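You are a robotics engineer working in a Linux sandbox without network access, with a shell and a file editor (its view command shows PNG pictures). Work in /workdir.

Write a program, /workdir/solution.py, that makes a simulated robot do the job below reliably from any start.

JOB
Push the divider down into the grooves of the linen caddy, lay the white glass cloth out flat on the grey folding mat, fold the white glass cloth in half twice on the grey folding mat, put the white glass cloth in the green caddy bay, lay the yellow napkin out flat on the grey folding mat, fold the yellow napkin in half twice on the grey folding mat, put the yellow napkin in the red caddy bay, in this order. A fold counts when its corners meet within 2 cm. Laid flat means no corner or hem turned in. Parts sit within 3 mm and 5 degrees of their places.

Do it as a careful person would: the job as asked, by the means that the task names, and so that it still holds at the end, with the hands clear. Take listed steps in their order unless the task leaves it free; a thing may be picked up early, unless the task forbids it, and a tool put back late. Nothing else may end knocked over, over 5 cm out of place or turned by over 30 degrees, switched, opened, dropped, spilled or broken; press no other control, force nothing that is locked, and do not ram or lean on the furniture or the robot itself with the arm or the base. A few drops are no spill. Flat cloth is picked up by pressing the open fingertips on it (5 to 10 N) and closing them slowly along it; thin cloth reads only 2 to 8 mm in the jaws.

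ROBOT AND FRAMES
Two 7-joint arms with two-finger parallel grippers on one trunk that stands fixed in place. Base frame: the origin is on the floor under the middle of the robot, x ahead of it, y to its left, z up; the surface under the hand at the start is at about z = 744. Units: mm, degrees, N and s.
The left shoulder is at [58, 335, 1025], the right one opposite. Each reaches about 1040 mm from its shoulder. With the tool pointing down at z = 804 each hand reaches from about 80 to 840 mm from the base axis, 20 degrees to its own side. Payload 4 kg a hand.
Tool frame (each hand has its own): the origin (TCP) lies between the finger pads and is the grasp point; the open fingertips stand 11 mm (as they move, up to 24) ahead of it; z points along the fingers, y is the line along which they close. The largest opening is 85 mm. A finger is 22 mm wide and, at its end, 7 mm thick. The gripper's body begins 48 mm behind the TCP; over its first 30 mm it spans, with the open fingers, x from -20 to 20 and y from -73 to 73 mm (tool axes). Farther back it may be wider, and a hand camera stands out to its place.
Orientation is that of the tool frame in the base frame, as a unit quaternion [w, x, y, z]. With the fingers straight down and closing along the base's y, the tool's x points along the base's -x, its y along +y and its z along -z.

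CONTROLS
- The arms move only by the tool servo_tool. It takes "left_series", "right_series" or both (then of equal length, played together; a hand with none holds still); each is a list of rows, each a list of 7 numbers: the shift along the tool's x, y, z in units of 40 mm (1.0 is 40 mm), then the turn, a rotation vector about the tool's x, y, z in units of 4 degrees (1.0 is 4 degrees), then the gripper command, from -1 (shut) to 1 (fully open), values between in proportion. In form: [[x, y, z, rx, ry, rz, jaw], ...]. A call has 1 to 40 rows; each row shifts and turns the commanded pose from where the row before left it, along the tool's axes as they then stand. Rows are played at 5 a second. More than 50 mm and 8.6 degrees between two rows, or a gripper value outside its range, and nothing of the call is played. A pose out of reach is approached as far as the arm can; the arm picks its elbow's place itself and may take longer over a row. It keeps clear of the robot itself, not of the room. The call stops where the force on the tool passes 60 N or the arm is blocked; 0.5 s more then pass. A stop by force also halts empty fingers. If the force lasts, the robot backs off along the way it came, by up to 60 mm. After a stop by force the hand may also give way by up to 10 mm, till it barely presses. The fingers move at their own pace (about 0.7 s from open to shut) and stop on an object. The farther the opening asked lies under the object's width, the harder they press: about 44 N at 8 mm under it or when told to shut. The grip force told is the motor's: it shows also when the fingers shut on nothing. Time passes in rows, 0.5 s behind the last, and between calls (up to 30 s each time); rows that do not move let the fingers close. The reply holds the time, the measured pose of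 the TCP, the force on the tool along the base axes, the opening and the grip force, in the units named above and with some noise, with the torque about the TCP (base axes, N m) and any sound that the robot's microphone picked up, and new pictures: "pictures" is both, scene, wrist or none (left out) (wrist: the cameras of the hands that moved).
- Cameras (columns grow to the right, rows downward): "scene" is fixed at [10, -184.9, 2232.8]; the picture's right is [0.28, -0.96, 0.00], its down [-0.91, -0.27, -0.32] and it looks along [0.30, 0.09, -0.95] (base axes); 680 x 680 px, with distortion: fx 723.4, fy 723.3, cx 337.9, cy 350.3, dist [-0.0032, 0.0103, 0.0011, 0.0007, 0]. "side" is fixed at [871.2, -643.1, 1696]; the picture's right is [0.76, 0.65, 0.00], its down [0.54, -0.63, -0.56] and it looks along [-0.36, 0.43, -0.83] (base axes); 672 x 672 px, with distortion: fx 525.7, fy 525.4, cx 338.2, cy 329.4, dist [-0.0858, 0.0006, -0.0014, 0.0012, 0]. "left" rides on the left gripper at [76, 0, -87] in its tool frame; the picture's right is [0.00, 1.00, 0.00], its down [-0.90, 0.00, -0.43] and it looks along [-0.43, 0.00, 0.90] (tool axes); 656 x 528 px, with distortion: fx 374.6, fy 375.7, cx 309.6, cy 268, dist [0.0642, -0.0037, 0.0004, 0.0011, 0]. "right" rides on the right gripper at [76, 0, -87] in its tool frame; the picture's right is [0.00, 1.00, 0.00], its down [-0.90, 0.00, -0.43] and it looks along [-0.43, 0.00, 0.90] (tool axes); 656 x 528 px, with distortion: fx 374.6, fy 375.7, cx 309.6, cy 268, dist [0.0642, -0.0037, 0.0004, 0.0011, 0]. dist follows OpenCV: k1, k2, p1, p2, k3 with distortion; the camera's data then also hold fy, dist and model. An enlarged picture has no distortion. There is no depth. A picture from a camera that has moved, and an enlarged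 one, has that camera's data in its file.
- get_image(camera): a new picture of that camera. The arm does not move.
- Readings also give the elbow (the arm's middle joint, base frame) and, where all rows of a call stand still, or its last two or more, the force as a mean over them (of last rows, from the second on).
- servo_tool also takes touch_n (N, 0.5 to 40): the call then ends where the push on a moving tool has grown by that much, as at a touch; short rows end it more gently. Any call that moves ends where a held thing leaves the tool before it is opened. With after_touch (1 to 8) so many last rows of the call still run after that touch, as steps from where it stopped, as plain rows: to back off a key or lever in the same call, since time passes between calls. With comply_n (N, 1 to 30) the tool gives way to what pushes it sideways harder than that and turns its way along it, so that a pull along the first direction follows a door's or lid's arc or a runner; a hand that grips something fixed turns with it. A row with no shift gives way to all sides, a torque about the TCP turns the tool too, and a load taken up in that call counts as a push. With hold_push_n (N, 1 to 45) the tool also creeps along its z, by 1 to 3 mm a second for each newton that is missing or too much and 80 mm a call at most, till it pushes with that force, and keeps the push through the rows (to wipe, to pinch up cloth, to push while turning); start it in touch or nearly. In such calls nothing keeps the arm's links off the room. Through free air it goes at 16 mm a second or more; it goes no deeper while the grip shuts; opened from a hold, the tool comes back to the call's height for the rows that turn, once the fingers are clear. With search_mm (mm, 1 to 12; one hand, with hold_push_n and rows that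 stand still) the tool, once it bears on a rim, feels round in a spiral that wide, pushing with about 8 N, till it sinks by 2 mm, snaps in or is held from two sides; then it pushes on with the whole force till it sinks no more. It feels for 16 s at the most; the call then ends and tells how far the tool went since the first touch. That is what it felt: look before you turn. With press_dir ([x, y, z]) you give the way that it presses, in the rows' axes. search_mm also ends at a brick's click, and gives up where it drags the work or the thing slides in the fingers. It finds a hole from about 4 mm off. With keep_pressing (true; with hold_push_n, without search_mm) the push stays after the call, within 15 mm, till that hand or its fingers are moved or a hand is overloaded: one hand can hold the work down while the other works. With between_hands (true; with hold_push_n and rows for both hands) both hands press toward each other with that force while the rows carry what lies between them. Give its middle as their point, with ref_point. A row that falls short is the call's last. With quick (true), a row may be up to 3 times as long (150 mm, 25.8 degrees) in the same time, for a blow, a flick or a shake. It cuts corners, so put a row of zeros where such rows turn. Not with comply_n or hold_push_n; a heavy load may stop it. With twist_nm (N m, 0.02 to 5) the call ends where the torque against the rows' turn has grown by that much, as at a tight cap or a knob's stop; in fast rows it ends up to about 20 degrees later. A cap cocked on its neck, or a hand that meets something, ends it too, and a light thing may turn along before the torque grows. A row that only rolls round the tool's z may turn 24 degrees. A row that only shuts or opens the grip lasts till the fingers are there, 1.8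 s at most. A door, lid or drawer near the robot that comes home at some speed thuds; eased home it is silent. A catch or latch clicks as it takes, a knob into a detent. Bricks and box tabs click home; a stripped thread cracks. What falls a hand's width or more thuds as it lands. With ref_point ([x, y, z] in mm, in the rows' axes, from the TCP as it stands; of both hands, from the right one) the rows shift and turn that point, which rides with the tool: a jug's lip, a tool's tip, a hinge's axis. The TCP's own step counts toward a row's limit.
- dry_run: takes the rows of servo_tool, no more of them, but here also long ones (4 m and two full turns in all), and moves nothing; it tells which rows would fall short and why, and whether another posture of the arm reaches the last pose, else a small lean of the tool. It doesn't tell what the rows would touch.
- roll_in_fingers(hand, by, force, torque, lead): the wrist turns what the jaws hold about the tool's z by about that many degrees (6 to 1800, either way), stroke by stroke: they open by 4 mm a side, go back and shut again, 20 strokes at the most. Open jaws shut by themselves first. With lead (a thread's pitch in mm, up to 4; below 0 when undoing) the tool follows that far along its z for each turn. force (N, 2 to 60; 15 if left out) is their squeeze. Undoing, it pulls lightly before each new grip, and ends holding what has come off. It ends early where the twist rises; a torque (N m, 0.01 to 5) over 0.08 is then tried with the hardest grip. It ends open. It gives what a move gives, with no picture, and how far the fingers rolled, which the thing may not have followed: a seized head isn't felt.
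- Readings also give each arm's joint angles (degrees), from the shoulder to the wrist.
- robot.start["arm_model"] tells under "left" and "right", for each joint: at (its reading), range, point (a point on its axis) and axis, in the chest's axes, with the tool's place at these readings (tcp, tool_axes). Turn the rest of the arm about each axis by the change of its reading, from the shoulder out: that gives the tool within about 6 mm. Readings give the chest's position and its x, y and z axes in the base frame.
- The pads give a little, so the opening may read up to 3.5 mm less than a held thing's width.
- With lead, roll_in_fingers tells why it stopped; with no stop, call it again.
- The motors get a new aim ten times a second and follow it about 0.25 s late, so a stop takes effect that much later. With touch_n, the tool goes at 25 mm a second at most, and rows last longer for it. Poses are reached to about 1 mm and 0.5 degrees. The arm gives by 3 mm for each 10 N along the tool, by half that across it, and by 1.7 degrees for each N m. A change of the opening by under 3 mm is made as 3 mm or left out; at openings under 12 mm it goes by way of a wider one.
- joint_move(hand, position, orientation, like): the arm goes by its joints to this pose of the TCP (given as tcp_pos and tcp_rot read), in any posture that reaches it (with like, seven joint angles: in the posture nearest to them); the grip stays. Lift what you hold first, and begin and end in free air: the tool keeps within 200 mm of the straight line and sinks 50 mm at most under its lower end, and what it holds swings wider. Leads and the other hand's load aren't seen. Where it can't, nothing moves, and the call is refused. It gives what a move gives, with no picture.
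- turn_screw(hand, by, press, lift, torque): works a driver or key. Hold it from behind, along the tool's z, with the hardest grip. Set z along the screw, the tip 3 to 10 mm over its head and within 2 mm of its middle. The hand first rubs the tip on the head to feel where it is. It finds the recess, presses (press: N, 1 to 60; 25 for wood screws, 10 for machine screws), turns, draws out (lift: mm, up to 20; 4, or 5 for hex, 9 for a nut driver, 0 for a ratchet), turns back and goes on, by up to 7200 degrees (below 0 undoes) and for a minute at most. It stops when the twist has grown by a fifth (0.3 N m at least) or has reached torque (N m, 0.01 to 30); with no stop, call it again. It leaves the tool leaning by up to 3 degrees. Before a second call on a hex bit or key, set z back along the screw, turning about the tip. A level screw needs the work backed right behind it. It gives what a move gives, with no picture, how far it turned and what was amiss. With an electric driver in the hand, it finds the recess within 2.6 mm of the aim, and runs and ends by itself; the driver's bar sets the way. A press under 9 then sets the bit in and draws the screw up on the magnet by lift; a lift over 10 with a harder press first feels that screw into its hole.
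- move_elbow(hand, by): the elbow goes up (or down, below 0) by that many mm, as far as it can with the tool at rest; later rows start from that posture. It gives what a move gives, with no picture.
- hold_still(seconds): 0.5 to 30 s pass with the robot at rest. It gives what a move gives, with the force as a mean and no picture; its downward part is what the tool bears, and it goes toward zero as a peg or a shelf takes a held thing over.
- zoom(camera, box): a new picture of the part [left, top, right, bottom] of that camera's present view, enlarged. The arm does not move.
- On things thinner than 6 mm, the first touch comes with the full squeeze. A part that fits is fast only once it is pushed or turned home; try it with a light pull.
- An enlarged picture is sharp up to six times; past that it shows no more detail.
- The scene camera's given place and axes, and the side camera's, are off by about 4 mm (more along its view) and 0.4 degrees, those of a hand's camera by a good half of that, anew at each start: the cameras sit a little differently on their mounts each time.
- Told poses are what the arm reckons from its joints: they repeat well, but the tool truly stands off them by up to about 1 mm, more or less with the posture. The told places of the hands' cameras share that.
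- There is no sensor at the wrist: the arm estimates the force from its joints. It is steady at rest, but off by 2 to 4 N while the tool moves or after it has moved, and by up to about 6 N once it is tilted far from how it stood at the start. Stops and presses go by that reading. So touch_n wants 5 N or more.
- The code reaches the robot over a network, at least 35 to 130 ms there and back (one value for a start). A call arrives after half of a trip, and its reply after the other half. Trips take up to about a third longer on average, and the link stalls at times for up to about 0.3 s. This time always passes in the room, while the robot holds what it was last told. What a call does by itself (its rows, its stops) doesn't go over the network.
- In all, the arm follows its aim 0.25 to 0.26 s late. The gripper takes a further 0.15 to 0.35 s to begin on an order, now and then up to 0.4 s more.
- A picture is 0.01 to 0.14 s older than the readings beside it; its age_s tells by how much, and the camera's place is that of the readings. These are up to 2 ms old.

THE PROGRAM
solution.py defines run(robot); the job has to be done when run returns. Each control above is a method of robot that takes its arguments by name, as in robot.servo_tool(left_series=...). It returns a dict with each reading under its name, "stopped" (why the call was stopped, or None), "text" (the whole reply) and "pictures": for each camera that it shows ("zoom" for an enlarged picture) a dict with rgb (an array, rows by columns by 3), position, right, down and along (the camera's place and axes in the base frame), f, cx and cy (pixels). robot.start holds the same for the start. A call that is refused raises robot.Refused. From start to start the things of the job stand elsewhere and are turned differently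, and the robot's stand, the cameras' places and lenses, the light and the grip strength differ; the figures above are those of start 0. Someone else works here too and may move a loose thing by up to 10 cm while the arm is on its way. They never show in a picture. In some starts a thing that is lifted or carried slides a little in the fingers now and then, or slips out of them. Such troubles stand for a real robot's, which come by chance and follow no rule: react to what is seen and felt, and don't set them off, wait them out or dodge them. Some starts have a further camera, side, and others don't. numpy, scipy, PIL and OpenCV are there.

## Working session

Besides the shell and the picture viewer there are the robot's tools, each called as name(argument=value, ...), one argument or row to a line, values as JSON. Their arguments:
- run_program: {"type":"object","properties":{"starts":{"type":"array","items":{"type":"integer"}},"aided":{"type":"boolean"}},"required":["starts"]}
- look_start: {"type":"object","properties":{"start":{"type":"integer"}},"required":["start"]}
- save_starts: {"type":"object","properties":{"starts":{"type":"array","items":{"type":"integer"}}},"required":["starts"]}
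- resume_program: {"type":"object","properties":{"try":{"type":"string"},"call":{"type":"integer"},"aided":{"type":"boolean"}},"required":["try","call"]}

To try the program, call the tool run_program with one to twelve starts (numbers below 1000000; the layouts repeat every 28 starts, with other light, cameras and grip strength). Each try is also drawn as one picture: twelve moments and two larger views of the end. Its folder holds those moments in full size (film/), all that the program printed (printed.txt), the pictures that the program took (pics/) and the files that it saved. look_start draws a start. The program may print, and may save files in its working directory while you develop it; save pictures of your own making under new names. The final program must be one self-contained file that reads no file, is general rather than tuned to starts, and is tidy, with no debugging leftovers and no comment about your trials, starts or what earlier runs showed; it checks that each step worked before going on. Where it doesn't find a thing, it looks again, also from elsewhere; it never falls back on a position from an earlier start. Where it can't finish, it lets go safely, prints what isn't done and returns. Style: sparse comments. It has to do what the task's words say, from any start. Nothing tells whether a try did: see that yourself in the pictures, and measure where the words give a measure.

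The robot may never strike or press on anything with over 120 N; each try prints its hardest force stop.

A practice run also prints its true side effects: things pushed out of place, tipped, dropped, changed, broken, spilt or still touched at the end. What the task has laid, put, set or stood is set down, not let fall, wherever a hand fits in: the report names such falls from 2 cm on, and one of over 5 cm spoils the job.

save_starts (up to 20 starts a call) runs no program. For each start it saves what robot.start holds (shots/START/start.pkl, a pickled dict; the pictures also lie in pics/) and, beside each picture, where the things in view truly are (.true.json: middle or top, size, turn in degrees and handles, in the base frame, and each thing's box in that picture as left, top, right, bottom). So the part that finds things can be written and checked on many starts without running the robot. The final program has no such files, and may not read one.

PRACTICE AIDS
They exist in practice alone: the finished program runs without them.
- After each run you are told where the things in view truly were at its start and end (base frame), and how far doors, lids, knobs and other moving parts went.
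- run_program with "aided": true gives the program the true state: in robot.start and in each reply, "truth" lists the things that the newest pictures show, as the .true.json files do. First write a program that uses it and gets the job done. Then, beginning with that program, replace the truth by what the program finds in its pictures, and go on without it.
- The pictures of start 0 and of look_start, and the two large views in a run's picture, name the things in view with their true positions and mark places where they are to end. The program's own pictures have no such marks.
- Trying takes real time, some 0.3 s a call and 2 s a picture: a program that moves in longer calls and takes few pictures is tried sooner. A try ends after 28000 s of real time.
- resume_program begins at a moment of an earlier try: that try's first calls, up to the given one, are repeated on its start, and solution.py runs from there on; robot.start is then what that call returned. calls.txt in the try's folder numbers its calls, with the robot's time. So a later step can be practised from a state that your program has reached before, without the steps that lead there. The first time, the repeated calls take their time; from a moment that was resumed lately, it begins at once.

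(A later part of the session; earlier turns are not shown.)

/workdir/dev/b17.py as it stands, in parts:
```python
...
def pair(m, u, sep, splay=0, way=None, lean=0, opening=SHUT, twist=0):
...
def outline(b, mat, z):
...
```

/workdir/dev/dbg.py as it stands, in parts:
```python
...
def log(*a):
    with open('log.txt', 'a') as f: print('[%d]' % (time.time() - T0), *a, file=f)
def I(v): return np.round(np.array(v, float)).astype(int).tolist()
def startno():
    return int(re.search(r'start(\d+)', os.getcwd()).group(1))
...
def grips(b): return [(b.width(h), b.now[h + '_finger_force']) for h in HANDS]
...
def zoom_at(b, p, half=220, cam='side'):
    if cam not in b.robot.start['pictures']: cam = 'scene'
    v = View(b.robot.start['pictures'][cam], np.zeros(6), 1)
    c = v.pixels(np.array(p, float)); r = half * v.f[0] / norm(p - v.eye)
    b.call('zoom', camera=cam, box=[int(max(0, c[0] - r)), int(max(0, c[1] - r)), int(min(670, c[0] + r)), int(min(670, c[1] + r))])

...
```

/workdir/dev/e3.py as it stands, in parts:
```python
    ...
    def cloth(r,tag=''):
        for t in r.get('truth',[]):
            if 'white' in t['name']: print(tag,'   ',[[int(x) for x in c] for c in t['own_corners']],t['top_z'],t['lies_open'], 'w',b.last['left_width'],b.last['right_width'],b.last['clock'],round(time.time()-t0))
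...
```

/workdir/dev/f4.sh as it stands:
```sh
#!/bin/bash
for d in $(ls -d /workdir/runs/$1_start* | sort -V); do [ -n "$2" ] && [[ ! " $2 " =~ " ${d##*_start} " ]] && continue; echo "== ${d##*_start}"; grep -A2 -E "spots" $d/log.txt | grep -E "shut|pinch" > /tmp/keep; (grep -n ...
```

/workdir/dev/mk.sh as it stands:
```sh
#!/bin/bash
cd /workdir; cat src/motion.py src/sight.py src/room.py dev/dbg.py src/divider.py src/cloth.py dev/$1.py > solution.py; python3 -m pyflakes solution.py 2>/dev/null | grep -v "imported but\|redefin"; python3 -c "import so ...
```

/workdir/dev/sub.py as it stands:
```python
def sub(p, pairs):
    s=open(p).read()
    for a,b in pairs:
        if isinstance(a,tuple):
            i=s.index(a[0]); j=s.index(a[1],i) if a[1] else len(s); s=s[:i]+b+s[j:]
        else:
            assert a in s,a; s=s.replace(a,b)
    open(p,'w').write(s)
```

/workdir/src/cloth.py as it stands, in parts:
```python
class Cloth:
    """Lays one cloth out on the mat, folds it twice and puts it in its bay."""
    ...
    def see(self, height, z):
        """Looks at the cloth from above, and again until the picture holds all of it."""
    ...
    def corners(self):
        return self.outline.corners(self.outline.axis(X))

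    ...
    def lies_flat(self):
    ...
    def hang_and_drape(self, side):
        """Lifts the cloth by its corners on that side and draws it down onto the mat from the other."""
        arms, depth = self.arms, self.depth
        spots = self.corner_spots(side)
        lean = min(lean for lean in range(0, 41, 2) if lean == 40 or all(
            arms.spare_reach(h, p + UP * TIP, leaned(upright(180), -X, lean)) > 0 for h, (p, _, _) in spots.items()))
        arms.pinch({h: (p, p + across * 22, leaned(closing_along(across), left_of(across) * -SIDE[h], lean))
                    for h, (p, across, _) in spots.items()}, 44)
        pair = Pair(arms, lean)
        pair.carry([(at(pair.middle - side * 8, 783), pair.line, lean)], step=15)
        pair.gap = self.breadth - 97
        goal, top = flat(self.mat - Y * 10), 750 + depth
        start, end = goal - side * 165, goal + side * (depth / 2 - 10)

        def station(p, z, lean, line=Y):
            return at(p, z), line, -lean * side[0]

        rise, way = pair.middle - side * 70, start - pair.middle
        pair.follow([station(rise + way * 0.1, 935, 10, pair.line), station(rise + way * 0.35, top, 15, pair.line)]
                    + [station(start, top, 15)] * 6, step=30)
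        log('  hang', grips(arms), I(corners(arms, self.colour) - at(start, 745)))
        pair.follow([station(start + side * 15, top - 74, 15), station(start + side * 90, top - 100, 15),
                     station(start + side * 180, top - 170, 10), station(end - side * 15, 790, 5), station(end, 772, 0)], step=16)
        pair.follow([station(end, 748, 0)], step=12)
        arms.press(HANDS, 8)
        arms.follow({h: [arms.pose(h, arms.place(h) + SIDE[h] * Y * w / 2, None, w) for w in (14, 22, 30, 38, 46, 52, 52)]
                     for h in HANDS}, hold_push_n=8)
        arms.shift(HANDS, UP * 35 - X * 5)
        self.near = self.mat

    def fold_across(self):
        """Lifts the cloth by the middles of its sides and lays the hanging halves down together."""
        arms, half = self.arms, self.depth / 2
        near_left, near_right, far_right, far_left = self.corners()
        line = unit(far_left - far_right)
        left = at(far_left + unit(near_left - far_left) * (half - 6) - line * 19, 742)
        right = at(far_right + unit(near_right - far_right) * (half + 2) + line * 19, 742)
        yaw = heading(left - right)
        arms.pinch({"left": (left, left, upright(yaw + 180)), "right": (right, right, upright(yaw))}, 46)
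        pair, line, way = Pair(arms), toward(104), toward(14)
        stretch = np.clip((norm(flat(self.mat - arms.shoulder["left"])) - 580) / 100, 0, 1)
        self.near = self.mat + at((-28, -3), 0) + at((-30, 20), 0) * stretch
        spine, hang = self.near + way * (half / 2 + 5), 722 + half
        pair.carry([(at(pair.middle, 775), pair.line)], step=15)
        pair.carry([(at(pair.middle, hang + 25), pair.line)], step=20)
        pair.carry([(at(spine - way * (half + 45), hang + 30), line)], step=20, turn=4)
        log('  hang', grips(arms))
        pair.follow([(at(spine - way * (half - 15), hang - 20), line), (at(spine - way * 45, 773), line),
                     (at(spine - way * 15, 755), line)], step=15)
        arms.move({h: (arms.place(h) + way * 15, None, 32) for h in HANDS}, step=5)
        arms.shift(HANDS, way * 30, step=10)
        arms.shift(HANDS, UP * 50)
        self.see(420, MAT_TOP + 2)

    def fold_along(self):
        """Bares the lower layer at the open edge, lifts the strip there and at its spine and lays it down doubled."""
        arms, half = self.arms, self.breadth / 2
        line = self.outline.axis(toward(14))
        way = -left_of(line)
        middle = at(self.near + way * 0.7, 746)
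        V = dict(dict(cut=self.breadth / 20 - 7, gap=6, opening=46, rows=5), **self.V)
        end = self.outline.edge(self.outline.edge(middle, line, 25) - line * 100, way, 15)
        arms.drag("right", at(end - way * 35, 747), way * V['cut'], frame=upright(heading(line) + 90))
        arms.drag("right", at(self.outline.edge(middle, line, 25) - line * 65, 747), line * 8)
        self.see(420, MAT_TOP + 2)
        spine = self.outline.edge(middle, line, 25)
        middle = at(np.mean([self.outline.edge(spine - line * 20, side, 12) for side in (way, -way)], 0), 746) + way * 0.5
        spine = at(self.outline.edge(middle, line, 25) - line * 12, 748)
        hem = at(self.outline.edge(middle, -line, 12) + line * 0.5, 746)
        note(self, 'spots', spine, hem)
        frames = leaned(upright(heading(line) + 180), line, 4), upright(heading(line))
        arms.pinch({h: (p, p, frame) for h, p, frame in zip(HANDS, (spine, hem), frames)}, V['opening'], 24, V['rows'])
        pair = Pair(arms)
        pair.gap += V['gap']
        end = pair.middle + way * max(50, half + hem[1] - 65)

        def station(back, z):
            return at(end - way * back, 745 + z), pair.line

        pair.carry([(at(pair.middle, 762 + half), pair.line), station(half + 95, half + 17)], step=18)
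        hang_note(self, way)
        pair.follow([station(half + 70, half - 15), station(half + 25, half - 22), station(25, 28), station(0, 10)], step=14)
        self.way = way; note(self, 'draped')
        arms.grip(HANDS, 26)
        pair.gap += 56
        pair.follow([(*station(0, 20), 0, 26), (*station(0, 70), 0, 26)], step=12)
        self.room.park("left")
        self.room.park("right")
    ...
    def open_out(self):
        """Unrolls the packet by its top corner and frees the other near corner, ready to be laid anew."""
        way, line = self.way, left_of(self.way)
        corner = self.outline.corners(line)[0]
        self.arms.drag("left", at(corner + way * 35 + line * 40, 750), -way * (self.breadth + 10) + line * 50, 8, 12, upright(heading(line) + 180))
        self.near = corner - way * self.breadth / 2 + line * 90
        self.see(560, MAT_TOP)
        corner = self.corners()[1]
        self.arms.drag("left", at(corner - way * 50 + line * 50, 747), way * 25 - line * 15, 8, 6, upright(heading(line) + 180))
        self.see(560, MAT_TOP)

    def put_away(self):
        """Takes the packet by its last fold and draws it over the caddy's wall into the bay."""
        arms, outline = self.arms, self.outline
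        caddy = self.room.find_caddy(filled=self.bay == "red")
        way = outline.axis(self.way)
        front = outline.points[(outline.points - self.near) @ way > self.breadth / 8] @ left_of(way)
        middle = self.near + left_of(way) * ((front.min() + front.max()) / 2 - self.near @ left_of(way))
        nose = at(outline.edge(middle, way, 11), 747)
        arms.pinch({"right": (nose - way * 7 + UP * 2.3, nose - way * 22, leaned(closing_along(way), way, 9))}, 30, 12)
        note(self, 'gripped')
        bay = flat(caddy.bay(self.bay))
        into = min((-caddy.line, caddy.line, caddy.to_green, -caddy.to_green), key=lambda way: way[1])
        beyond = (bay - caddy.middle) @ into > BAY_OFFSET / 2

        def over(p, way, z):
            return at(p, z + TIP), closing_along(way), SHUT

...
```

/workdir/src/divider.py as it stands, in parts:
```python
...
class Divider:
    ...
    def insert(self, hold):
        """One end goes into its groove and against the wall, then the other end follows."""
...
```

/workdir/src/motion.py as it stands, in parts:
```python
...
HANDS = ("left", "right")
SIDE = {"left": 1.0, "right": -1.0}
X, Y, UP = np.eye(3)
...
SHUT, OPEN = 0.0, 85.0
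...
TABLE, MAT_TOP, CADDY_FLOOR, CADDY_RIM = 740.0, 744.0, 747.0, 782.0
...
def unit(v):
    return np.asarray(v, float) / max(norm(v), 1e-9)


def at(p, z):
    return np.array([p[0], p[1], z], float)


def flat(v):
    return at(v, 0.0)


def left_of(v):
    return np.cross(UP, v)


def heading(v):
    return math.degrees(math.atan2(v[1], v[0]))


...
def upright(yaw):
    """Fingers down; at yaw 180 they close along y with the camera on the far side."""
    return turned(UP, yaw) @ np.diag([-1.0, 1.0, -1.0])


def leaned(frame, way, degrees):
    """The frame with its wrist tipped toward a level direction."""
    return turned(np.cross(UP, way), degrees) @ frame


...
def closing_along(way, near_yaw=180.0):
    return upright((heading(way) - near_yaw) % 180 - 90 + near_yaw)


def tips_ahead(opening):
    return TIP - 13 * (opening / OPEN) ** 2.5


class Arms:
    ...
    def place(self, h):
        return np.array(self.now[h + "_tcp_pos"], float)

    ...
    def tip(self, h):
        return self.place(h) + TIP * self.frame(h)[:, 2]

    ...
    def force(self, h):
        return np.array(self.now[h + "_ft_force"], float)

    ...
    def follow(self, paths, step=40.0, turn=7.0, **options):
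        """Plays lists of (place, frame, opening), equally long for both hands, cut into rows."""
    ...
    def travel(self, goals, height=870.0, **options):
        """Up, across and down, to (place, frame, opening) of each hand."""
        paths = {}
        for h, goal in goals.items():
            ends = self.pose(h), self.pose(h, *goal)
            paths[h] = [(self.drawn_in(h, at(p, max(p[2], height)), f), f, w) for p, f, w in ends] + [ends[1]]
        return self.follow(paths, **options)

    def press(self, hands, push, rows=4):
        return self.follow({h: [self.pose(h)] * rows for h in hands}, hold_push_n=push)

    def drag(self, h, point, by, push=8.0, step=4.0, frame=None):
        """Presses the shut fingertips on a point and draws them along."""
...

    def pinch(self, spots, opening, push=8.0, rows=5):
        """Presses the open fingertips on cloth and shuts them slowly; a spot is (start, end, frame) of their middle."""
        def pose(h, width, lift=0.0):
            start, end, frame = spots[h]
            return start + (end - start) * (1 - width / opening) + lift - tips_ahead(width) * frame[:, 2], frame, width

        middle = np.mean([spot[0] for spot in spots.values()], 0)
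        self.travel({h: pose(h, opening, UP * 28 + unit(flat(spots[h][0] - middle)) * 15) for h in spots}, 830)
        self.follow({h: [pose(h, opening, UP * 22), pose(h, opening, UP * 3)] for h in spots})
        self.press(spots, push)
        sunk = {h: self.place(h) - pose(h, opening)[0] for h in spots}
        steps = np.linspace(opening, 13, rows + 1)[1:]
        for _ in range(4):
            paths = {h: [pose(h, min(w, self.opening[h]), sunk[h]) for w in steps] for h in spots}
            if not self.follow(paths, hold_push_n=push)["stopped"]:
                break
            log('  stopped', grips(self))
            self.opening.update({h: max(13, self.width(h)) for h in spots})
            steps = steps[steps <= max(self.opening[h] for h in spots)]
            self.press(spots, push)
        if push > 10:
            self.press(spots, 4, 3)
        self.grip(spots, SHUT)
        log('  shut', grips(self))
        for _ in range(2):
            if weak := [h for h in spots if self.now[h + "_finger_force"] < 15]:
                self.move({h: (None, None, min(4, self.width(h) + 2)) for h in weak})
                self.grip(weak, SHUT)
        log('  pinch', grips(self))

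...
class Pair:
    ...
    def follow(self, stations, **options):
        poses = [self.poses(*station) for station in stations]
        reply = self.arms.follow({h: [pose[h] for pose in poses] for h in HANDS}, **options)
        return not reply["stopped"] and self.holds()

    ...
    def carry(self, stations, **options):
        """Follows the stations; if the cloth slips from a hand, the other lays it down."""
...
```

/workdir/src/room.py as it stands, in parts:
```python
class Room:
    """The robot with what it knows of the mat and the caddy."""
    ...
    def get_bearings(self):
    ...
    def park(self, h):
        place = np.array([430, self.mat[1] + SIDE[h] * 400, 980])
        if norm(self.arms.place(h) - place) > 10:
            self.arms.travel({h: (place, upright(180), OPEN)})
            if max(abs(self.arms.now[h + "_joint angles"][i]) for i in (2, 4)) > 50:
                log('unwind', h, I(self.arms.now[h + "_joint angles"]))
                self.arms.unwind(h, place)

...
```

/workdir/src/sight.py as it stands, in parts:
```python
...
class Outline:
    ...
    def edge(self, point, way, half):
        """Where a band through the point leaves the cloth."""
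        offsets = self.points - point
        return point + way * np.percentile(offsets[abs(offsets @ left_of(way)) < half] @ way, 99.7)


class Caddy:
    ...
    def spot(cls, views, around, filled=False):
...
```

View /workdir/pics/m.png

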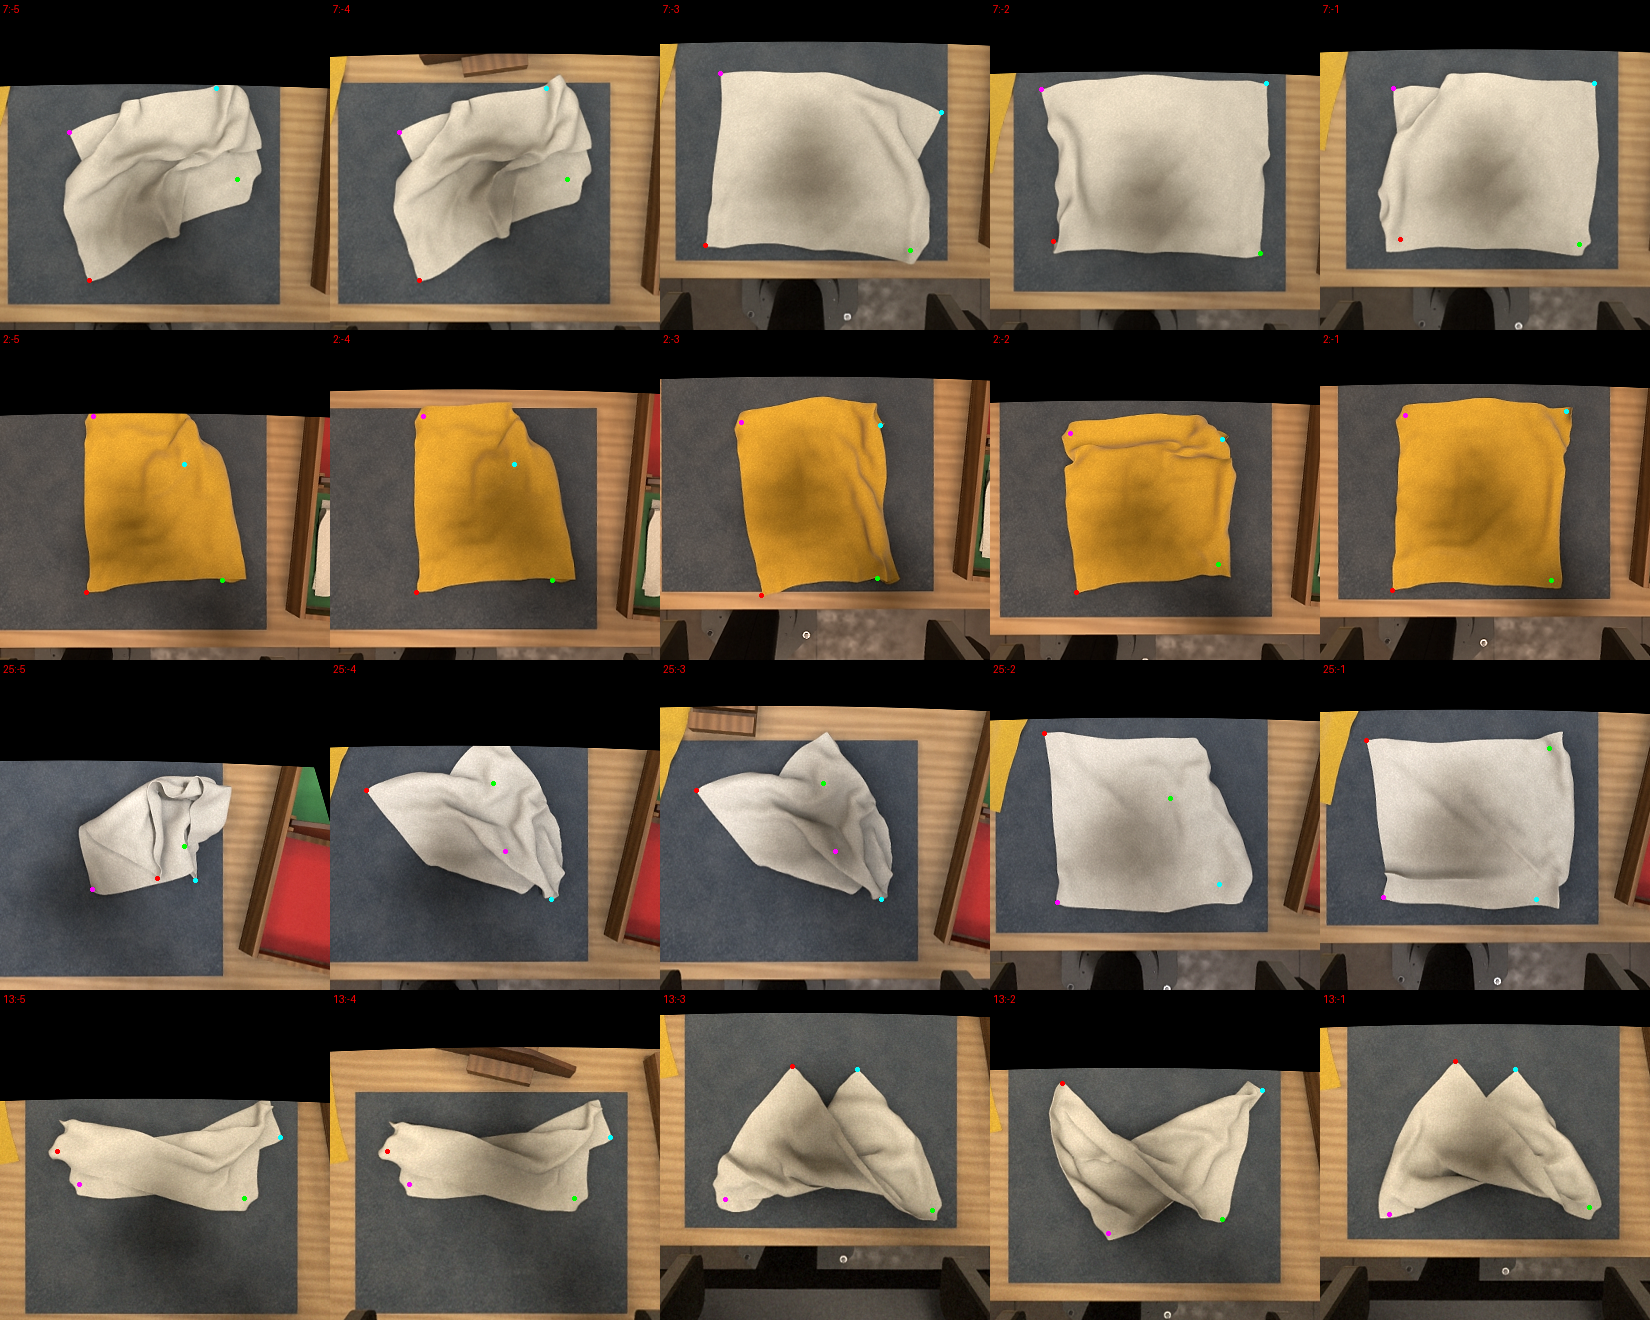

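```bash
cd /workdir
python3 - <<'EOF'
import sys; sys.path.insert(0,'dev')
from sub import sub
sub('src/motion.py', [
 (("    def pinch(self", "        if push > 10:"), '''    def pinch(self, spots, push=8.0):
        """Presses the open fingertips on cloth and shuts them slowly; a spot is (start, end, frame, opening)."""
        def pose(h, done=0.0, lift=0.0):
            start, end, frame, opening = spots[h]
            width = min(opening + (13 - opening) * done, widest[h])
            return start + (end - start) * (1 - width / opening) + lift - tips_ahead(width) * frame[:, 2], frame, width

        middle, widest = np.mean([spot[0] for spot in spots.values()], 0), dict.fromkeys(spots, OPEN)
        self.travel({h: pose(h, 0, UP * 28 + unit(flat(spots[h][0] - middle)) * 15) for h in spots}, 830)
        self.follow({h: [pose(h, 0, UP * 22), pose(h, 0, UP * 3)] for h in spots})
        self.press(spots, push)
        sunk = {h: self.place(h) - pose(h)[0] for h in spots}
        for _ in range(4):
            paths = {h: [pose(h, done / 5, sunk[h]) for done in range(1, 6)] for h in spots}
            if not self.follow(paths, hold_push_n=push)["stopped"]:
                break
            log('  stopped', grips(self))
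            widest = {h: max(13, self.width(h)) for h in spots}
            self.opening.update(widest)
            self.press(spots, push)
'''),
])
sub('src/cloth.py', [
 ("left_of(across) * -SIDE[h], lean))\n                    for h, (p, across, _) in spots.items()}, 44)", "left_of(across) * -SIDE[h], lean), 44)\n                    for h, (p, across, _) in spots.items()})"),
 ('upright(yaw + 180)), "right": (right, right, upright(yaw))}, 46)', 'upright(yaw + 180), 46), "right": (right, right, upright(yaw), 46)})'),
 ("leaned(closing_along(way), way, 9))}, 30, 12)", "leaned(closing_along(way), way, 9), 30)}, 12)"),
 ("gap=6, opening=46, rows=5), **self.V)", "gap=2, sw=46, ew=46, e_in=-0.5, e_lean=0, slide=8), **self.V)"),
 ('''        arms.drag("right", at(self.outline.edge(middle, line, 25) - line * 65, 747), line * 8)''', '''        if V['slide']: arms.drag("right", at(self.outline.edge(middle, line, 25) - line * 65, 747), line * V['slide'])'''),
 ("+ line * 0.5, 746)", "+ line * V['e_in'], 746 + V['e_lean'] * 0.19)"),
 ("line, 4), upright(heading(line))\n", "line, 4), leaned(upright(heading(line)), -line, V['e_lean'])\n"),
 ("arms.pinch({h: (p, p, frame) for h, p, frame in zip(HANDS, (spine, hem), frames)}, V['opening'], 24, V['rows'])",
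  "stage(self, way, 'flat')\n        arms.pinch({h: (p, p, frame, w) for h, p, frame, w in zip(HANDS, (spine, hem), frames, (V['sw'], V['ew']))}, 24)\n        stage(self, way, 'pinched')"),
 ("        pair.carry([(at(pair.middle, 762 + half), pair.line), station", "        for z in (775, 830):\n            pair.carry([(at(pair.middle, z), pair.line)], step=18); stage(self, way, z)\n        pair.carry([(at(pair.middle, 762 + half), pair.line), station"),
 (("        self.arms.drag(\"left\", at(corner + way * 35", "    def put_away"), '''        self.slide("left", at(corner + way * 35 + line * 40, 750), line * 50 - way * (self.breadth + 10), 8, 12, closing_along(way))
        self.near = corner - way * self.breadth / 2 + line * 90
        self.see(560, MAT_TOP)
        self.slide("right", at(self.corners()[1] - way * 55 + line * 45, 747), way * 25 - line * 15, 8, 6, closing_along(way))
        self.see(560, MAT_TOP)

    def slide(self, h, *how):
        self.room.park("right" if h == "left" else "left")
        self.arms.drag(h, *how)

'''),
])
EOF
cat >> dev/dbg.py <<'EOF'
def stage(c, way, tag):
    C = corners(c.arms, c.colour)
    if tag == 'flat': c.C0 = C; return
    log('  stage', tag, 'in', I((C - c.C0) @ way * (1, -1, -1, 1)), 'b', I((C - c.C0) @ -left_of(way)), I(c.arms.force('left') @ np.c_[left_of(way), UP]), I(c.arms.force('right') @ np.c_[left_of(way), UP]))
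    if tag == 'pinched': zoom_at(c.arms, c.arms.tip('right') + left_of(way) * 50, 110)
EOF
cat > dev/e49.py <<'EOF'

VS = [dict(), dict(ew=40), dict(ew=54, gap=0), dict(slide=0, e_in=12, e_lean=12, gap=0), dict(slide=0, e_in=12, e_lean=7, gap=0), dict(slide=0, e_in=9, e_lean=16, gap=0, ew=40)]
def run(robot):
    room = Room(robot); room.get_bearings(); n = startno() // 28
    c = Cloth(room, 'white', 280, 360, 'green'); c.V = VS[n % 6]; log('VARIANT', c.V)
    try:
        c.see(560, TABLE + 2); c.fold_across(); c.fold_along()
        log('REDO'); c.open_out(); c.hang_and_drape(-X); c.see(480, MAT_TOP + 1)
        if c.lies_flat(): c.fold_across(); c.fold_along()
    except (Trouble, Slip) as t: log('TROUBLE', repr(t))
EOF
dev/mk.sh e49
```

```text
(no output)
```

run_program(
  starts=[11,39,67,95,123,151,179,207,235,263,291,319],
  aided=true,
)

```text
start 11: the program ran to its end; ended at 250 s after 89 calls; force stops 0; side effects: none; picture: runs/055_start11/film.png
truly, at the start (base frame, mm): linen caddy middle [528.0, -486.0, 761.0], turned -80.0 degrees; divider middle [715.0, -19.0, 781.0], turned -75.0 degrees; white glass cloth middle [453.0, 321.0, 741.0], its own corners [[297.0, 499.0, 741.0], [320.0, 139.0, 741.0], [600.0, 148.0, 741.0], [576.0, 509.0, 741.0]], 100% lying open; grey folding mat top [485.0, -95.0, 744.0], turned -90.0 degrees; green caddy bay top [429.0, -503.0, 747.0], turned -80.0 degrees; yellow napkin middle [661.0, 326.0, 740.0], its own corners [[515.0, 493.0, 741.0], [495.0, 192.0, 741.0], [798.0, 166.0, 741.0], [817.0, 468.0, 742.0]], 100% lying open; red caddy bay top [626.0, -469.0, 747.0], turned -80.0 degrees; slotted rest middle [715.0, -19.0, 752.0], turned -75.0 degrees
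truly, at the end (base frame, mm): linen caddy middle [528.0, -486.0, 761.0], turned -80.0 degrees; divider middle [715.0, -19.0, 781.0], turned -75.0 degrees; white glass cloth middle [422.0, -122.0, 751.0], its own corners [[335.0, 46.0, 745.0], [340.0, -270.0, 745.0], [354.0, -237.0, 745.0], [569.0, -33.0, 747.0]], 55% lying open; grey folding mat top [485.0, -95.0, 744.0], turned -90.0 degrees; green caddy bay top [429.0, -503.0, 747.0], turned -80.0 degrees; yellow napkin middle [660.0, 326.0, 740.0], its own corners [[515.0, 493.0, 741.0], [495.0, 192.0, 741.0], [798.0, 166.0, 741.0], [817.0, 468.0, 742.0]], 100% lying open; red caddy bay top [626.0, -469.0, 747.0], turned -80.0 degrees

start 39: the program ran to its end; ended at 258 s after 91 calls; force stops 0; side effects: none; picture: runs/055_start39/film.png
truly, at the start (base frame, mm): linen caddy middle [528.0, -486.0, 761.0], turned -80.0 degrees; divider middle [715.0, -19.0, 781.0], turned -75.0 degrees; white glass cloth middle [453.0, 321.0, 741.0], its own corners [[297.0, 499.0, 741.0], [320.0, 139.0, 741.0], [600.0, 148.0, 741.0], [576.0, 509.0, 741.0]], 100% lying open; grey folding mat top [485.0, -95.0, 744.0], turned -90.0 degrees; green caddy bay top [429.0, -503.0, 747.0], turned -80.0 degrees; yellow napkin middle [661.0, 326.0, 740.0], its own corners [[515.0, 493.0, 741.0], [495.0, 192.0, 741.0], [798.0, 166.0, 741.0], [817.0, 468.0, 742.0]], 100% lying open; red caddy bay top [626.0, -469.0, 747.0], turned -80.0 degrees; slotted rest middle [715.0, -19.0, 752.0], turned -75.0 degrees
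truly, at the end (base frame, mm): linen caddy middle [528.0, -486.0, 761.0], turned -80.0 degrees; divider middle [715.0, -19.0, 781.0], turned -75.0 degrees; white glass cloth middle [419.0, -104.0, 755.0], its own corners [[330.0, 29.0, 745.0], [348.0, -216.0, 748.0], [451.0, -229.0, 745.0], [356.0, 24.0, 750.0]], 44% lying open; grey folding mat top [485.0, -95.0, 744.0], turned -90.0 degrees; green caddy bay top [429.0, -503.0, 747.0], turned -80.0 degrees; yellow napkin middle [661.0, 326.0, 740.0], its own corners [[515.0, 493.0, 741.0], [495.0, 192.0, 741.0], [798.0, 166.0, 741.0], [817.0, 468.0, 742.0]], 100% lying open; red caddy bay top [626.0, -469.0, 747.0], turned -80.0 degrees

start 67: the program ran to its end; ended at 257 s after 93 calls; force stops 0; side effects: none; picture: runs/055_start67/film.png
truly, at the start (base frame, mm): linen caddy middle [528.0, -486.0, 761.0], turned -80.0 degrees; divider middle [715.0, -19.0, 781.0], turned -75.0 degrees; white glass cloth middle [453.0, 321.0, 741.0], its own corners [[297.0, 499.0, 741.0], [320.0, 139.0, 741.0], [600.0, 148.0, 741.0], [576.0, 509.0, 741.0]], 100% lying open; grey folding mat top [485.0, -95.0, 744.0], turned -90.0 degrees; green caddy bay top [429.0, -503.0, 747.0], turned -80.0 degrees; yellow napkin middle [661.0, 326.0, 740.0], its own corners [[515.0, 493.0, 741.0], [495.0, 192.0, 741.0], [798.0, 166.0, 741.0], [817.0, 468.0, 742.0]], 100% lying open; red caddy bay top [626.0, -469.0, 747.0], turned -80.0 degrees; slotted rest middle [715.0, -19.0, 752.0], turned -75.0 degrees
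truly, at the end (base frame, mm): linen caddy middle [528.0, -486.0, 761.0], turned -80.0 degrees; divider middle [715.0, -19.0, 781.0], turned -75.0 degrees; white glass cloth middle [432.0, -125.0, 753.0], its own corners [[337.0, 64.0, 745.0], [341.0, -247.0, 745.0], [357.0, -238.0, 745.0], [568.0, -33.0, 745.0]], 57% lying open; grey folding mat top [485.0, -95.0, 744.0], turned -90.0 degrees; green caddy bay top [429.0, -503.0, 747.0], turned -80.0 degrees; yellow napkin middle [661.0, 326.0, 740.0], its own corners [[515.0, 493.0, 741.0], [495.0, 192.0, 741.0], [798.0, 166.0, 741.0], [817.0, 468.0, 742.0]], 100% lying open; red caddy bay top [626.0, -469.0, 747.0], turned -80.0 degrees

start 95: the program ran to its end; ended at 251 s after 86 calls; force stops 0; side effects: none; picture: runs/055_start95/film.png
truly, at the start (base frame, mm): linen caddy middle [528.0, -486.0, 761.0], turned -80.0 degrees; divider middle [715.0, -19.0, 781.0], turned -75.0 degrees; white glass cloth middle [453.0, 321.0, 741.0], its own corners [[297.0, 499.0, 741.0], [320.0, 139.0, 741.0], [600.0, 148.0, 741.0], [576.0, 509.0, 741.0]], 100% lying open; grey folding mat top [485.0, -95.0, 744.0], turned -90.0 degrees; green caddy bay top [429.0, -503.0, 747.0], turned -80.0 degrees; yellow napkin middle [661.0, 326.0, 740.0], its own corners [[515.0, 493.0, 741.0], [495.0, 192.0, 741.0], [798.0, 166.0, 741.0], [817.0, 468.0, 742.0]], 100% lying open; red caddy bay top [626.0, -469.0, 747.0], turned -80.0 degrees; slotted rest middle [715.0, -19.0, 752.0], turned -75.0 degrees
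truly, at the end (base frame, mm): linen caddy middle [528.0, -486.0, 761.0], turned -80.0 degrees; divider middle [715.0, -19.0, 781.0], turned -75.0 degrees; white glass cloth middle [426.0, -117.0, 751.0], its own corners [[336.0, 87.0, 745.0], [336.0, -258.0, 745.0], [366.0, -242.0, 745.0], [574.0, -44.0, 745.0]], 59% lying open; grey folding mat top [485.0, -95.0, 744.0], turned -90.0 degrees; green caddy bay top [429.0, -503.0, 747.0], turned -80.0 degrees; yellow napkin middle [661.0, 326.0, 740.0], its own corners [[515.0, 493.0, 741.0], [495.0, 192.0, 741.0], [798.0, 166.0, 741.0], [817.0, 468.0, 742.0]], 100% lying open; red caddy bay top [626.0, -469.0, 747.0], turned -80.0 degrees

start 123: the program ran to its end; ended at 238 s after 84 calls; force stops 0; side effects: none; picture: runs/055_start123/film.png
truly, at the start (base frame, mm): linen caddy middle [528.0, -486.0, 761.0], turned -80.0 degrees; divider middle [715.0, -19.0, 781.0], turned -75.0 degrees; white glass cloth middle [453.0, 321.0, 741.0], its own corners [[297.0, 499.0, 741.0], [320.0, 139.0, 741.0], [600.0, 148.0, 741.0], [576.0, 509.0, 741.0]], 100% lying open; grey folding mat top [485.0, -95.0, 744.0], turned -90.0 degrees; green caddy bay top [429.0, -503.0, 747.0], turned -80.0 degrees; yellow napkin middle [661.0, 326.0, 740.0], its own corners [[515.0, 493.0, 741.0], [495.0, 192.0, 741.0], [798.0, 166.0, 741.0], [817.0, 468.0, 742.0]], 100% lying open; red caddy bay top [626.0, -469.0, 747.0], turned -80.0 degrees; leaflet middle [864.0, -378.0, 873.0], turned -91.0 degrees; slotted rest middle [715.0, -19.0, 752.0], turned -75.0 degrees
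truly, at the end (base frame, mm): linen caddy middle [528.0, -486.0, 761.0], turned -80.0 degrees; divider middle [715.0, -19.0, 781.0], turned -75.0 degrees; white glass cloth middle [476.0, -116.0, 746.0], its own corners [[333.0, 22.0, 745.0], [362.0, -262.0, 745.0], [614.0, -286.0, 750.0], [599.0, 67.0, 750.0]], 96% lying open; grey folding mat top [485.0, -95.0, 744.0], turned -90.0 degrees; green caddy bay top [429.0, -503.0, 747.0], turned -80.0 degrees; yellow napkin middle [661.0, 326.0, 740.0], its own corners [[515.0, 493.0, 741.0], [495.0, 192.0, 741.0], [798.0, 166.0, 741.0], [817.0, 468.0, 742.0]], 100% lying open; red caddy bay top [626.0, -469.0, 747.0], turned -80.0 degrees

start 151: the program ran to its end; ended at 335 s after 125 calls; force stops 0; side effects: none; picture: runs/055_start151/film.png
truly, at the start (base frame, mm): linen caddy middle [528.0, -486.0, 761.0], turned -80.0 degrees; divider middle [715.0, -19.0, 781.0], turned -75.0 degrees; white glass cloth middle [453.0, 321.0, 741.0], its own corners [[297.0, 499.0, 741.0], [320.0, 139.0, 741.0], [600.0, 148.0, 741.0], [576.0, 509.0, 741.0]], 100% lying open; grey folding mat top [485.0, -95.0, 744.0], turned -90.0 degrees; green caddy bay top [429.0, -503.0, 747.0], turned -80.0 degrees; yellow napkin middle [661.0, 326.0, 740.0], its own corners [[515.0, 493.0, 741.0], [495.0, 192.0, 741.0], [798.0, 166.0, 741.0], [817.0, 468.0, 742.0]], 100% lying open; red caddy bay top [626.0, -469.0, 747.0], turned -80.0 degrees; slotted rest middle [715.0, -19.0, 752.0], turned -75.0 degrees; leaflet middle [864.0, -378.0, 873.0], turned -91.0 degrees
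truly, at the end (base frame, mm): linen caddy middle [528.0, -486.0, 761.0], turned -80.0 degrees; divider middle [715.0, -19.0, 781.0], turned -75.0 degrees; white glass cloth middle [457.0, -75.0, 753.0], its own corners [[384.0, -5.0, 749.0], [389.0, -34.0, 758.0], [386.0, -8.0, 745.0], [387.0, 1.0, 745.0]], 25% lying open; grey folding mat top [485.0, -95.0, 744.0], turned -90.0 degrees; green caddy bay top [429.0, -503.0, 747.0], turned -80.0 degrees; yellow napkin middle [661.0, 326.0, 740.0], its own corners [[515.0, 493.0, 741.0], [495.0, 192.0, 741.0], [798.0, 166.0, 741.0], [817.0, 468.0, 742.0]], 100% lying open; red caddy bay top [626.0, -469.0, 747.0], turned -80.0 degrees; slotted rest middle [715.0, -19.0, 752.0], turned -75.0 degrees

start 179: the program ran to its end; ended at 238 s after 89 calls; force stops 0; side effects: none; picture: runs/055_start179/film.png
truly, at the start (base frame, mm): linen caddy middle [528.0, -486.0, 761.0], turned -80.0 degrees; divider middle [715.0, -20.0, 781.0], turned -75.0 degrees; white glass cloth middle [453.0, 321.0, 741.0], its own corners [[297.0, 499.0, 741.0], [320.0, 139.0, 741.0], [600.0, 148.0, 741.0], [576.0, 508.0, 741.0]], 100% lying open; grey folding mat top [485.0, -95.0, 744.0], turned -90.0 degrees; green caddy bay top [429.0, -503.0, 747.0], turned -80.0 degrees; yellow napkin middle [661.0, 326.0, 740.0], its own corners [[515.0, 493.0, 741.0], [495.0, 191.0, 741.0], [798.0, 166.0, 741.0], [817.0, 467.0, 742.0]], 100% lying open; red caddy bay top [626.0, -469.0, 747.0], turned -80.0 degrees; slotted rest middle [715.0, -20.0, 752.0], turned -75.0 degrees; leaflet middle [864.0, -379.0, 873.0], turned -91.0 degrees
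truly, at the end (base frame, mm): linen caddy middle [528.0, -486.0, 761.0], turned -80.0 degrees; divider middle [715.0, -20.0, 781.0], turned -75.0 degrees; white glass cloth middle [499.0, -136.0, 759.0], its own corners [[422.0, -10.0, 745.0], [536.0, -176.0, 745.0], [542.0, -158.0, 745.0], [447.0, -23.0, 745.0]], 31% lying open; grey folding mat top [485.0, -95.0, 744.0], turned -90.0 degrees; green caddy bay top [429.0, -503.0, 747.0], turned -80.0 degrees; yellow napkin middle [661.0, 326.0, 740.0], its own corners [[515.0, 493.0, 741.0], [495.0, 191.0, 741.0], [798.0, 166.0, 741.0], [817.0, 467.0, 742.0]], 100% lying open; red caddy bay top [626.0, -469.0, 747.0], turned -80.0 degrees

start 207: the program ran to its end; ended at 241 s after 89 calls; force stops 0; side effects: none; picture: runs/055_start207/film.png
truly, at the start (base frame, mm): linen caddy middle [528.0, -486.0, 761.0], turned -80.0 degrees; divider middle [715.0, -19.0, 781.0], turned -75.0 degrees; white glass cloth middle [453.0, 321.0, 741.0], its own corners [[297.0, 499.0, 741.0], [320.0, 139.0, 741.0], [600.0, 148.0, 741.0], [576.0, 509.0, 741.0]], 100% lying open; grey folding mat top [485.0, -95.0, 744.0], turned -90.0 degrees; green caddy bay top [429.0, -503.0, 747.0], turned -80.0 degrees; yellow napkin middle [661.0, 326.0, 740.0], its own corners [[515.0, 493.0, 741.0], [495.0, 192.0, 741.0], [798.0, 166.0, 741.0], [817.0, 468.0, 742.0]], 100% lying open; red caddy bay top [626.0, -469.0, 747.0], turned -80.0 degrees; slotted rest middle [715.0, -19.0, 752.0], turned -75.0 degrees; leaflet middle [864.0, -378.0, 873.0], turned -91.0 degrees
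truly, at the end (base frame, mm): linen caddy middle [528.0, -486.0, 761.0], turned -80.0 degrees; divider middle [715.0, -19.0, 781.0], turned -75.0 degrees; white glass cloth middle [473.0, -107.0, 746.0], its own corners [[333.0, 61.0, 745.0], [351.0, -246.0, 745.0], [597.0, -284.0, 754.0], [601.0, 69.0, 745.0]], 96% lying open; grey folding mat top [485.0, -95.0, 744.0], turned -90.0 degrees; green caddy bay top [429.0, -503.0, 747.0], turned -80.0 degrees; yellow napkin middle [661.0, 326.0, 740.0], its own corners [[515.0, 493.0, 741.0], [495.0, 192.0, 741.0], [798.0, 166.0, 741.0], [817.0, 468.0, 742.0]], 100% lying open; red caddy bay top [626.0, -469.0, 747.0], turned -80.0 degrees

start 235: the program ran to its end; ended at 249 s after 89 calls; force stops 0; side effects: none; picture: runs/055_start235/film.png
truly, at the start (base frame, mm): linen caddy middle [528.0, -486.0, 761.0], turned -80.0 degrees; divider middle [715.0, -19.0, 781.0], turned -75.0 degrees; white glass cloth middle [453.0, 321.0, 741.0], its own corners [[297.0, 499.0, 741.0], [320.0, 139.0, 741.0], [600.0, 148.0, 741.0], [576.0, 509.0, 741.0]], 100% lying open; grey folding mat top [485.0, -95.0, 744.0], turned -90.0 degrees; green caddy bay top [429.0, -503.0, 747.0], turned -80.0 degrees; yellow napkin middle [661.0, 326.0, 740.0], its own corners [[515.0, 493.0, 741.0], [495.0, 192.0, 741.0], [798.0, 166.0, 741.0], [817.0, 468.0, 742.0]], 100% lying open; red caddy bay top [626.0, -469.0, 747.0], turned -80.0 degrees; slotted rest middle [715.0, -19.0, 752.0], turned -75.0 degrees; leaflet middle [864.0, -378.0, 873.0], turned -91.0 degrees
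truly, at the end (base frame, mm): linen caddy middle [528.0, -486.0, 761.0], turned -80.0 degrees; divider middle [715.0, -19.0, 781.0], turned -75.0 degrees; white glass cloth middle [472.0, -105.0, 746.0], its own corners [[330.0, 74.0, 745.0], [342.0, -258.0, 745.0], [602.0, -277.0, 759.0], [596.0, 70.0, 745.0]], 97% lying open; grey folding mat top [485.0, -95.0, 744.0], turned -90.0 degrees; green caddy bay top [429.0, -503.0, 747.0], turned -80.0 degrees; yellow napkin middle [661.0, 326.0, 740.0], its own corners [[515.0, 493.0, 741.0], [495.0, 191.0, 741.0], [798.0, 166.0, 741.0], [817.0, 468.0, 742.0]], 100% lying open; red caddy bay top [626.0, -469.0, 747.0], turned -80.0 degrees

start 263: the program ran to its end; ended at 232 s after 80 calls; force stops 0; side effects: none; picture: runs/055_start263/film.png
truly, at the start (base frame, mm): linen caddy middle [528.0, -486.0, 761.0], turned -80.0 degrees; divider middle [715.0, -19.0, 781.0], turned -75.0 degrees; white glass cloth middle [453.0, 321.0, 741.0], its own corners [[297.0, 499.0, 741.0], [320.0, 139.0, 741.0], [600.0, 148.0, 741.0], [576.0, 509.0, 741.0]], 100% lying open; grey folding mat top [485.0, -95.0, 744.0], turned -90.0 degrees; green caddy bay top [429.0, -503.0, 747.0], turned -80.0 degrees; yellow napkin middle [661.0, 326.0, 740.0], its own corners [[515.0, 493.0, 741.0], [495.0, 192.0, 741.0], [798.0, 166.0, 741.0], [817.0, 468.0, 742.0]], 100% lying open; red caddy bay top [626.0, -469.0, 747.0], turned -80.0 degrees; slotted rest middle [715.0, -19.0, 752.0], turned -75.0 degrees
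truly, at the end (base frame, mm): linen caddy middle [528.0, -486.0, 761.0], turned -80.0 degrees; divider middle [715.0, -19.0, 781.0], turned -75.0 degrees; white glass cloth middle [476.0, -231.0, 755.0], its own corners [[608.0, -222.0, 745.0], [349.0, -248.0, 755.0], [384.0, -238.0, 753.0], [597.0, -297.0, 745.0]], 32% lying open; grey folding mat top [485.0, -95.0, 744.0], turned -90.0 degrees; green caddy bay top [429.0, -503.0, 747.0], turned -80.0 degrees; yellow napkin middle [661.0, 326.0, 740.0], its own corners [[515.0, 493.0, 741.0], [495.0, 192.0, 741.0], [798.0, 166.0, 741.0], [817.0, 468.0, 742.0]], 100% lying open; red caddy bay top [626.0, -469.0, 747.0], turned -80.0 degrees

start 291: the program ran to its end; ended at 240 s after 84 calls; force stops 0; side effects: none; picture: runs/055_start291/film.png
truly, at the start (base frame, mm): linen caddy middle [528.0, -486.0, 761.0], turned -80.0 degrees; divider middle [715.0, -19.0, 781.0], turned -75.0 degrees; white glass cloth middle [453.0, 321.0, 741.0], its own corners [[297.0, 499.0, 741.0], [320.0, 139.0, 741.0], [600.0, 148.0, 741.0], [576.0, 509.0, 741.0]], 100% lying open; grey folding mat top [485.0, -95.0, 744.0], turned -90.0 degrees; green caddy bay top [429.0, -503.0, 747.0], turned -80.0 degrees; yellow napkin middle [661.0, 326.0, 740.0], its own corners [[515.0, 493.0, 741.0], [495.0, 192.0, 741.0], [798.0, 166.0, 741.0], [817.0, 468.0, 742.0]], 100% lying open; red caddy bay top [626.0, -469.0, 747.0], turned -80.0 degrees; slotted rest middle [715.0, -19.0, 752.0], turned -75.0 degrees
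truly, at the end (base frame, mm): linen caddy middle [528.0, -486.0, 761.0], turned -80.0 degrees; divider middle [715.0, -19.0, 781.0], turned -75.0 degrees; white glass cloth middle [429.0, -120.0, 750.0], its own corners [[338.0, 65.0, 745.0], [345.0, -269.0, 745.0], [362.0, -232.0, 745.0], [581.0, -46.0, 745.0]], 57% lying open; grey folding mat top [485.0, -95.0, 744.0], turned -90.0 degrees; green caddy bay top [429.0, -503.0, 747.0], turned -80.0 degrees; yellow napkin middle [661.0, 326.0, 740.0], its own corners [[515.0, 493.0, 741.0], [495.0, 192.0, 741.0], [798.0, 166.0, 741.0], [817.0, 468.0, 742.0]], 100% lying open; red caddy bay top [626.0, -469.0, 747.0], turned -80.0 degrees

start 319: the program ran to its end; ended at 344 s after 127 calls; force stops 0; side effects: none; picture: runs/055_start319/film.png
truly, at the start (base frame, mm): linen caddy middle [528.0, -486.0, 761.0], turned -80.0 degrees; divider middle [715.0, -19.0, 781.0], turned -75.0 degrees; white glass cloth middle [453.0, 321.0, 741.0], its own corners [[297.0, 499.0, 741.0], [320.0, 139.0, 741.0], [600.0, 148.0, 741.0], [576.0, 509.0, 741.0]], 100% lying open; grey folding mat top [485.0, -95.0, 744.0], turned -90.0 degrees; green caddy bay top [429.0, -503.0, 747.0], turned -80.0 degrees; yellow napkin middle [661.0, 326.0, 740.0], its own corners [[515.0, 493.0, 741.0], [495.0, 192.0, 741.0], [798.0, 166.0, 741.0], [817.0, 468.0, 742.0]], 100% lying open; red caddy bay top [626.0, -469.0, 747.0], turned -80.0 degrees; slotted rest middle [715.0, -19.0, 752.0], turned -75.0 degrees
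truly, at the end (base frame, mm): linen caddy middle [528.0, -486.0, 761.0], turned -80.0 degrees; divider middle [715.0, -19.0, 781.0], turned -75.0 degrees; white glass cloth middle [463.0, -75.0, 750.0], its own corners [[348.0, -21.0, 745.0], [368.0, -40.0, 745.0], [429.0, 27.0, 746.0], [447.0, 40.0, 745.0]], 32% lying open; grey folding mat top [485.0, -95.0, 744.0], turned -90.0 degrees; green caddy bay top [429.0, -503.0, 747.0], turned -80.0 degrees; yellow napkin middle [661.0, 326.0, 740.0], its own corners [[515.0, 493.0, 741.0], [495.0, 192.0, 741.0], [798.0, 166.0, 741.0], [817.0, 468.0, 742.0]], 100% lying open; red caddy bay top [626.0, -469.0, 747.0], turned -80.0 degrees; slotted rest middle [715.0, -19.0, 752.0], turned -75.0 degrees
```

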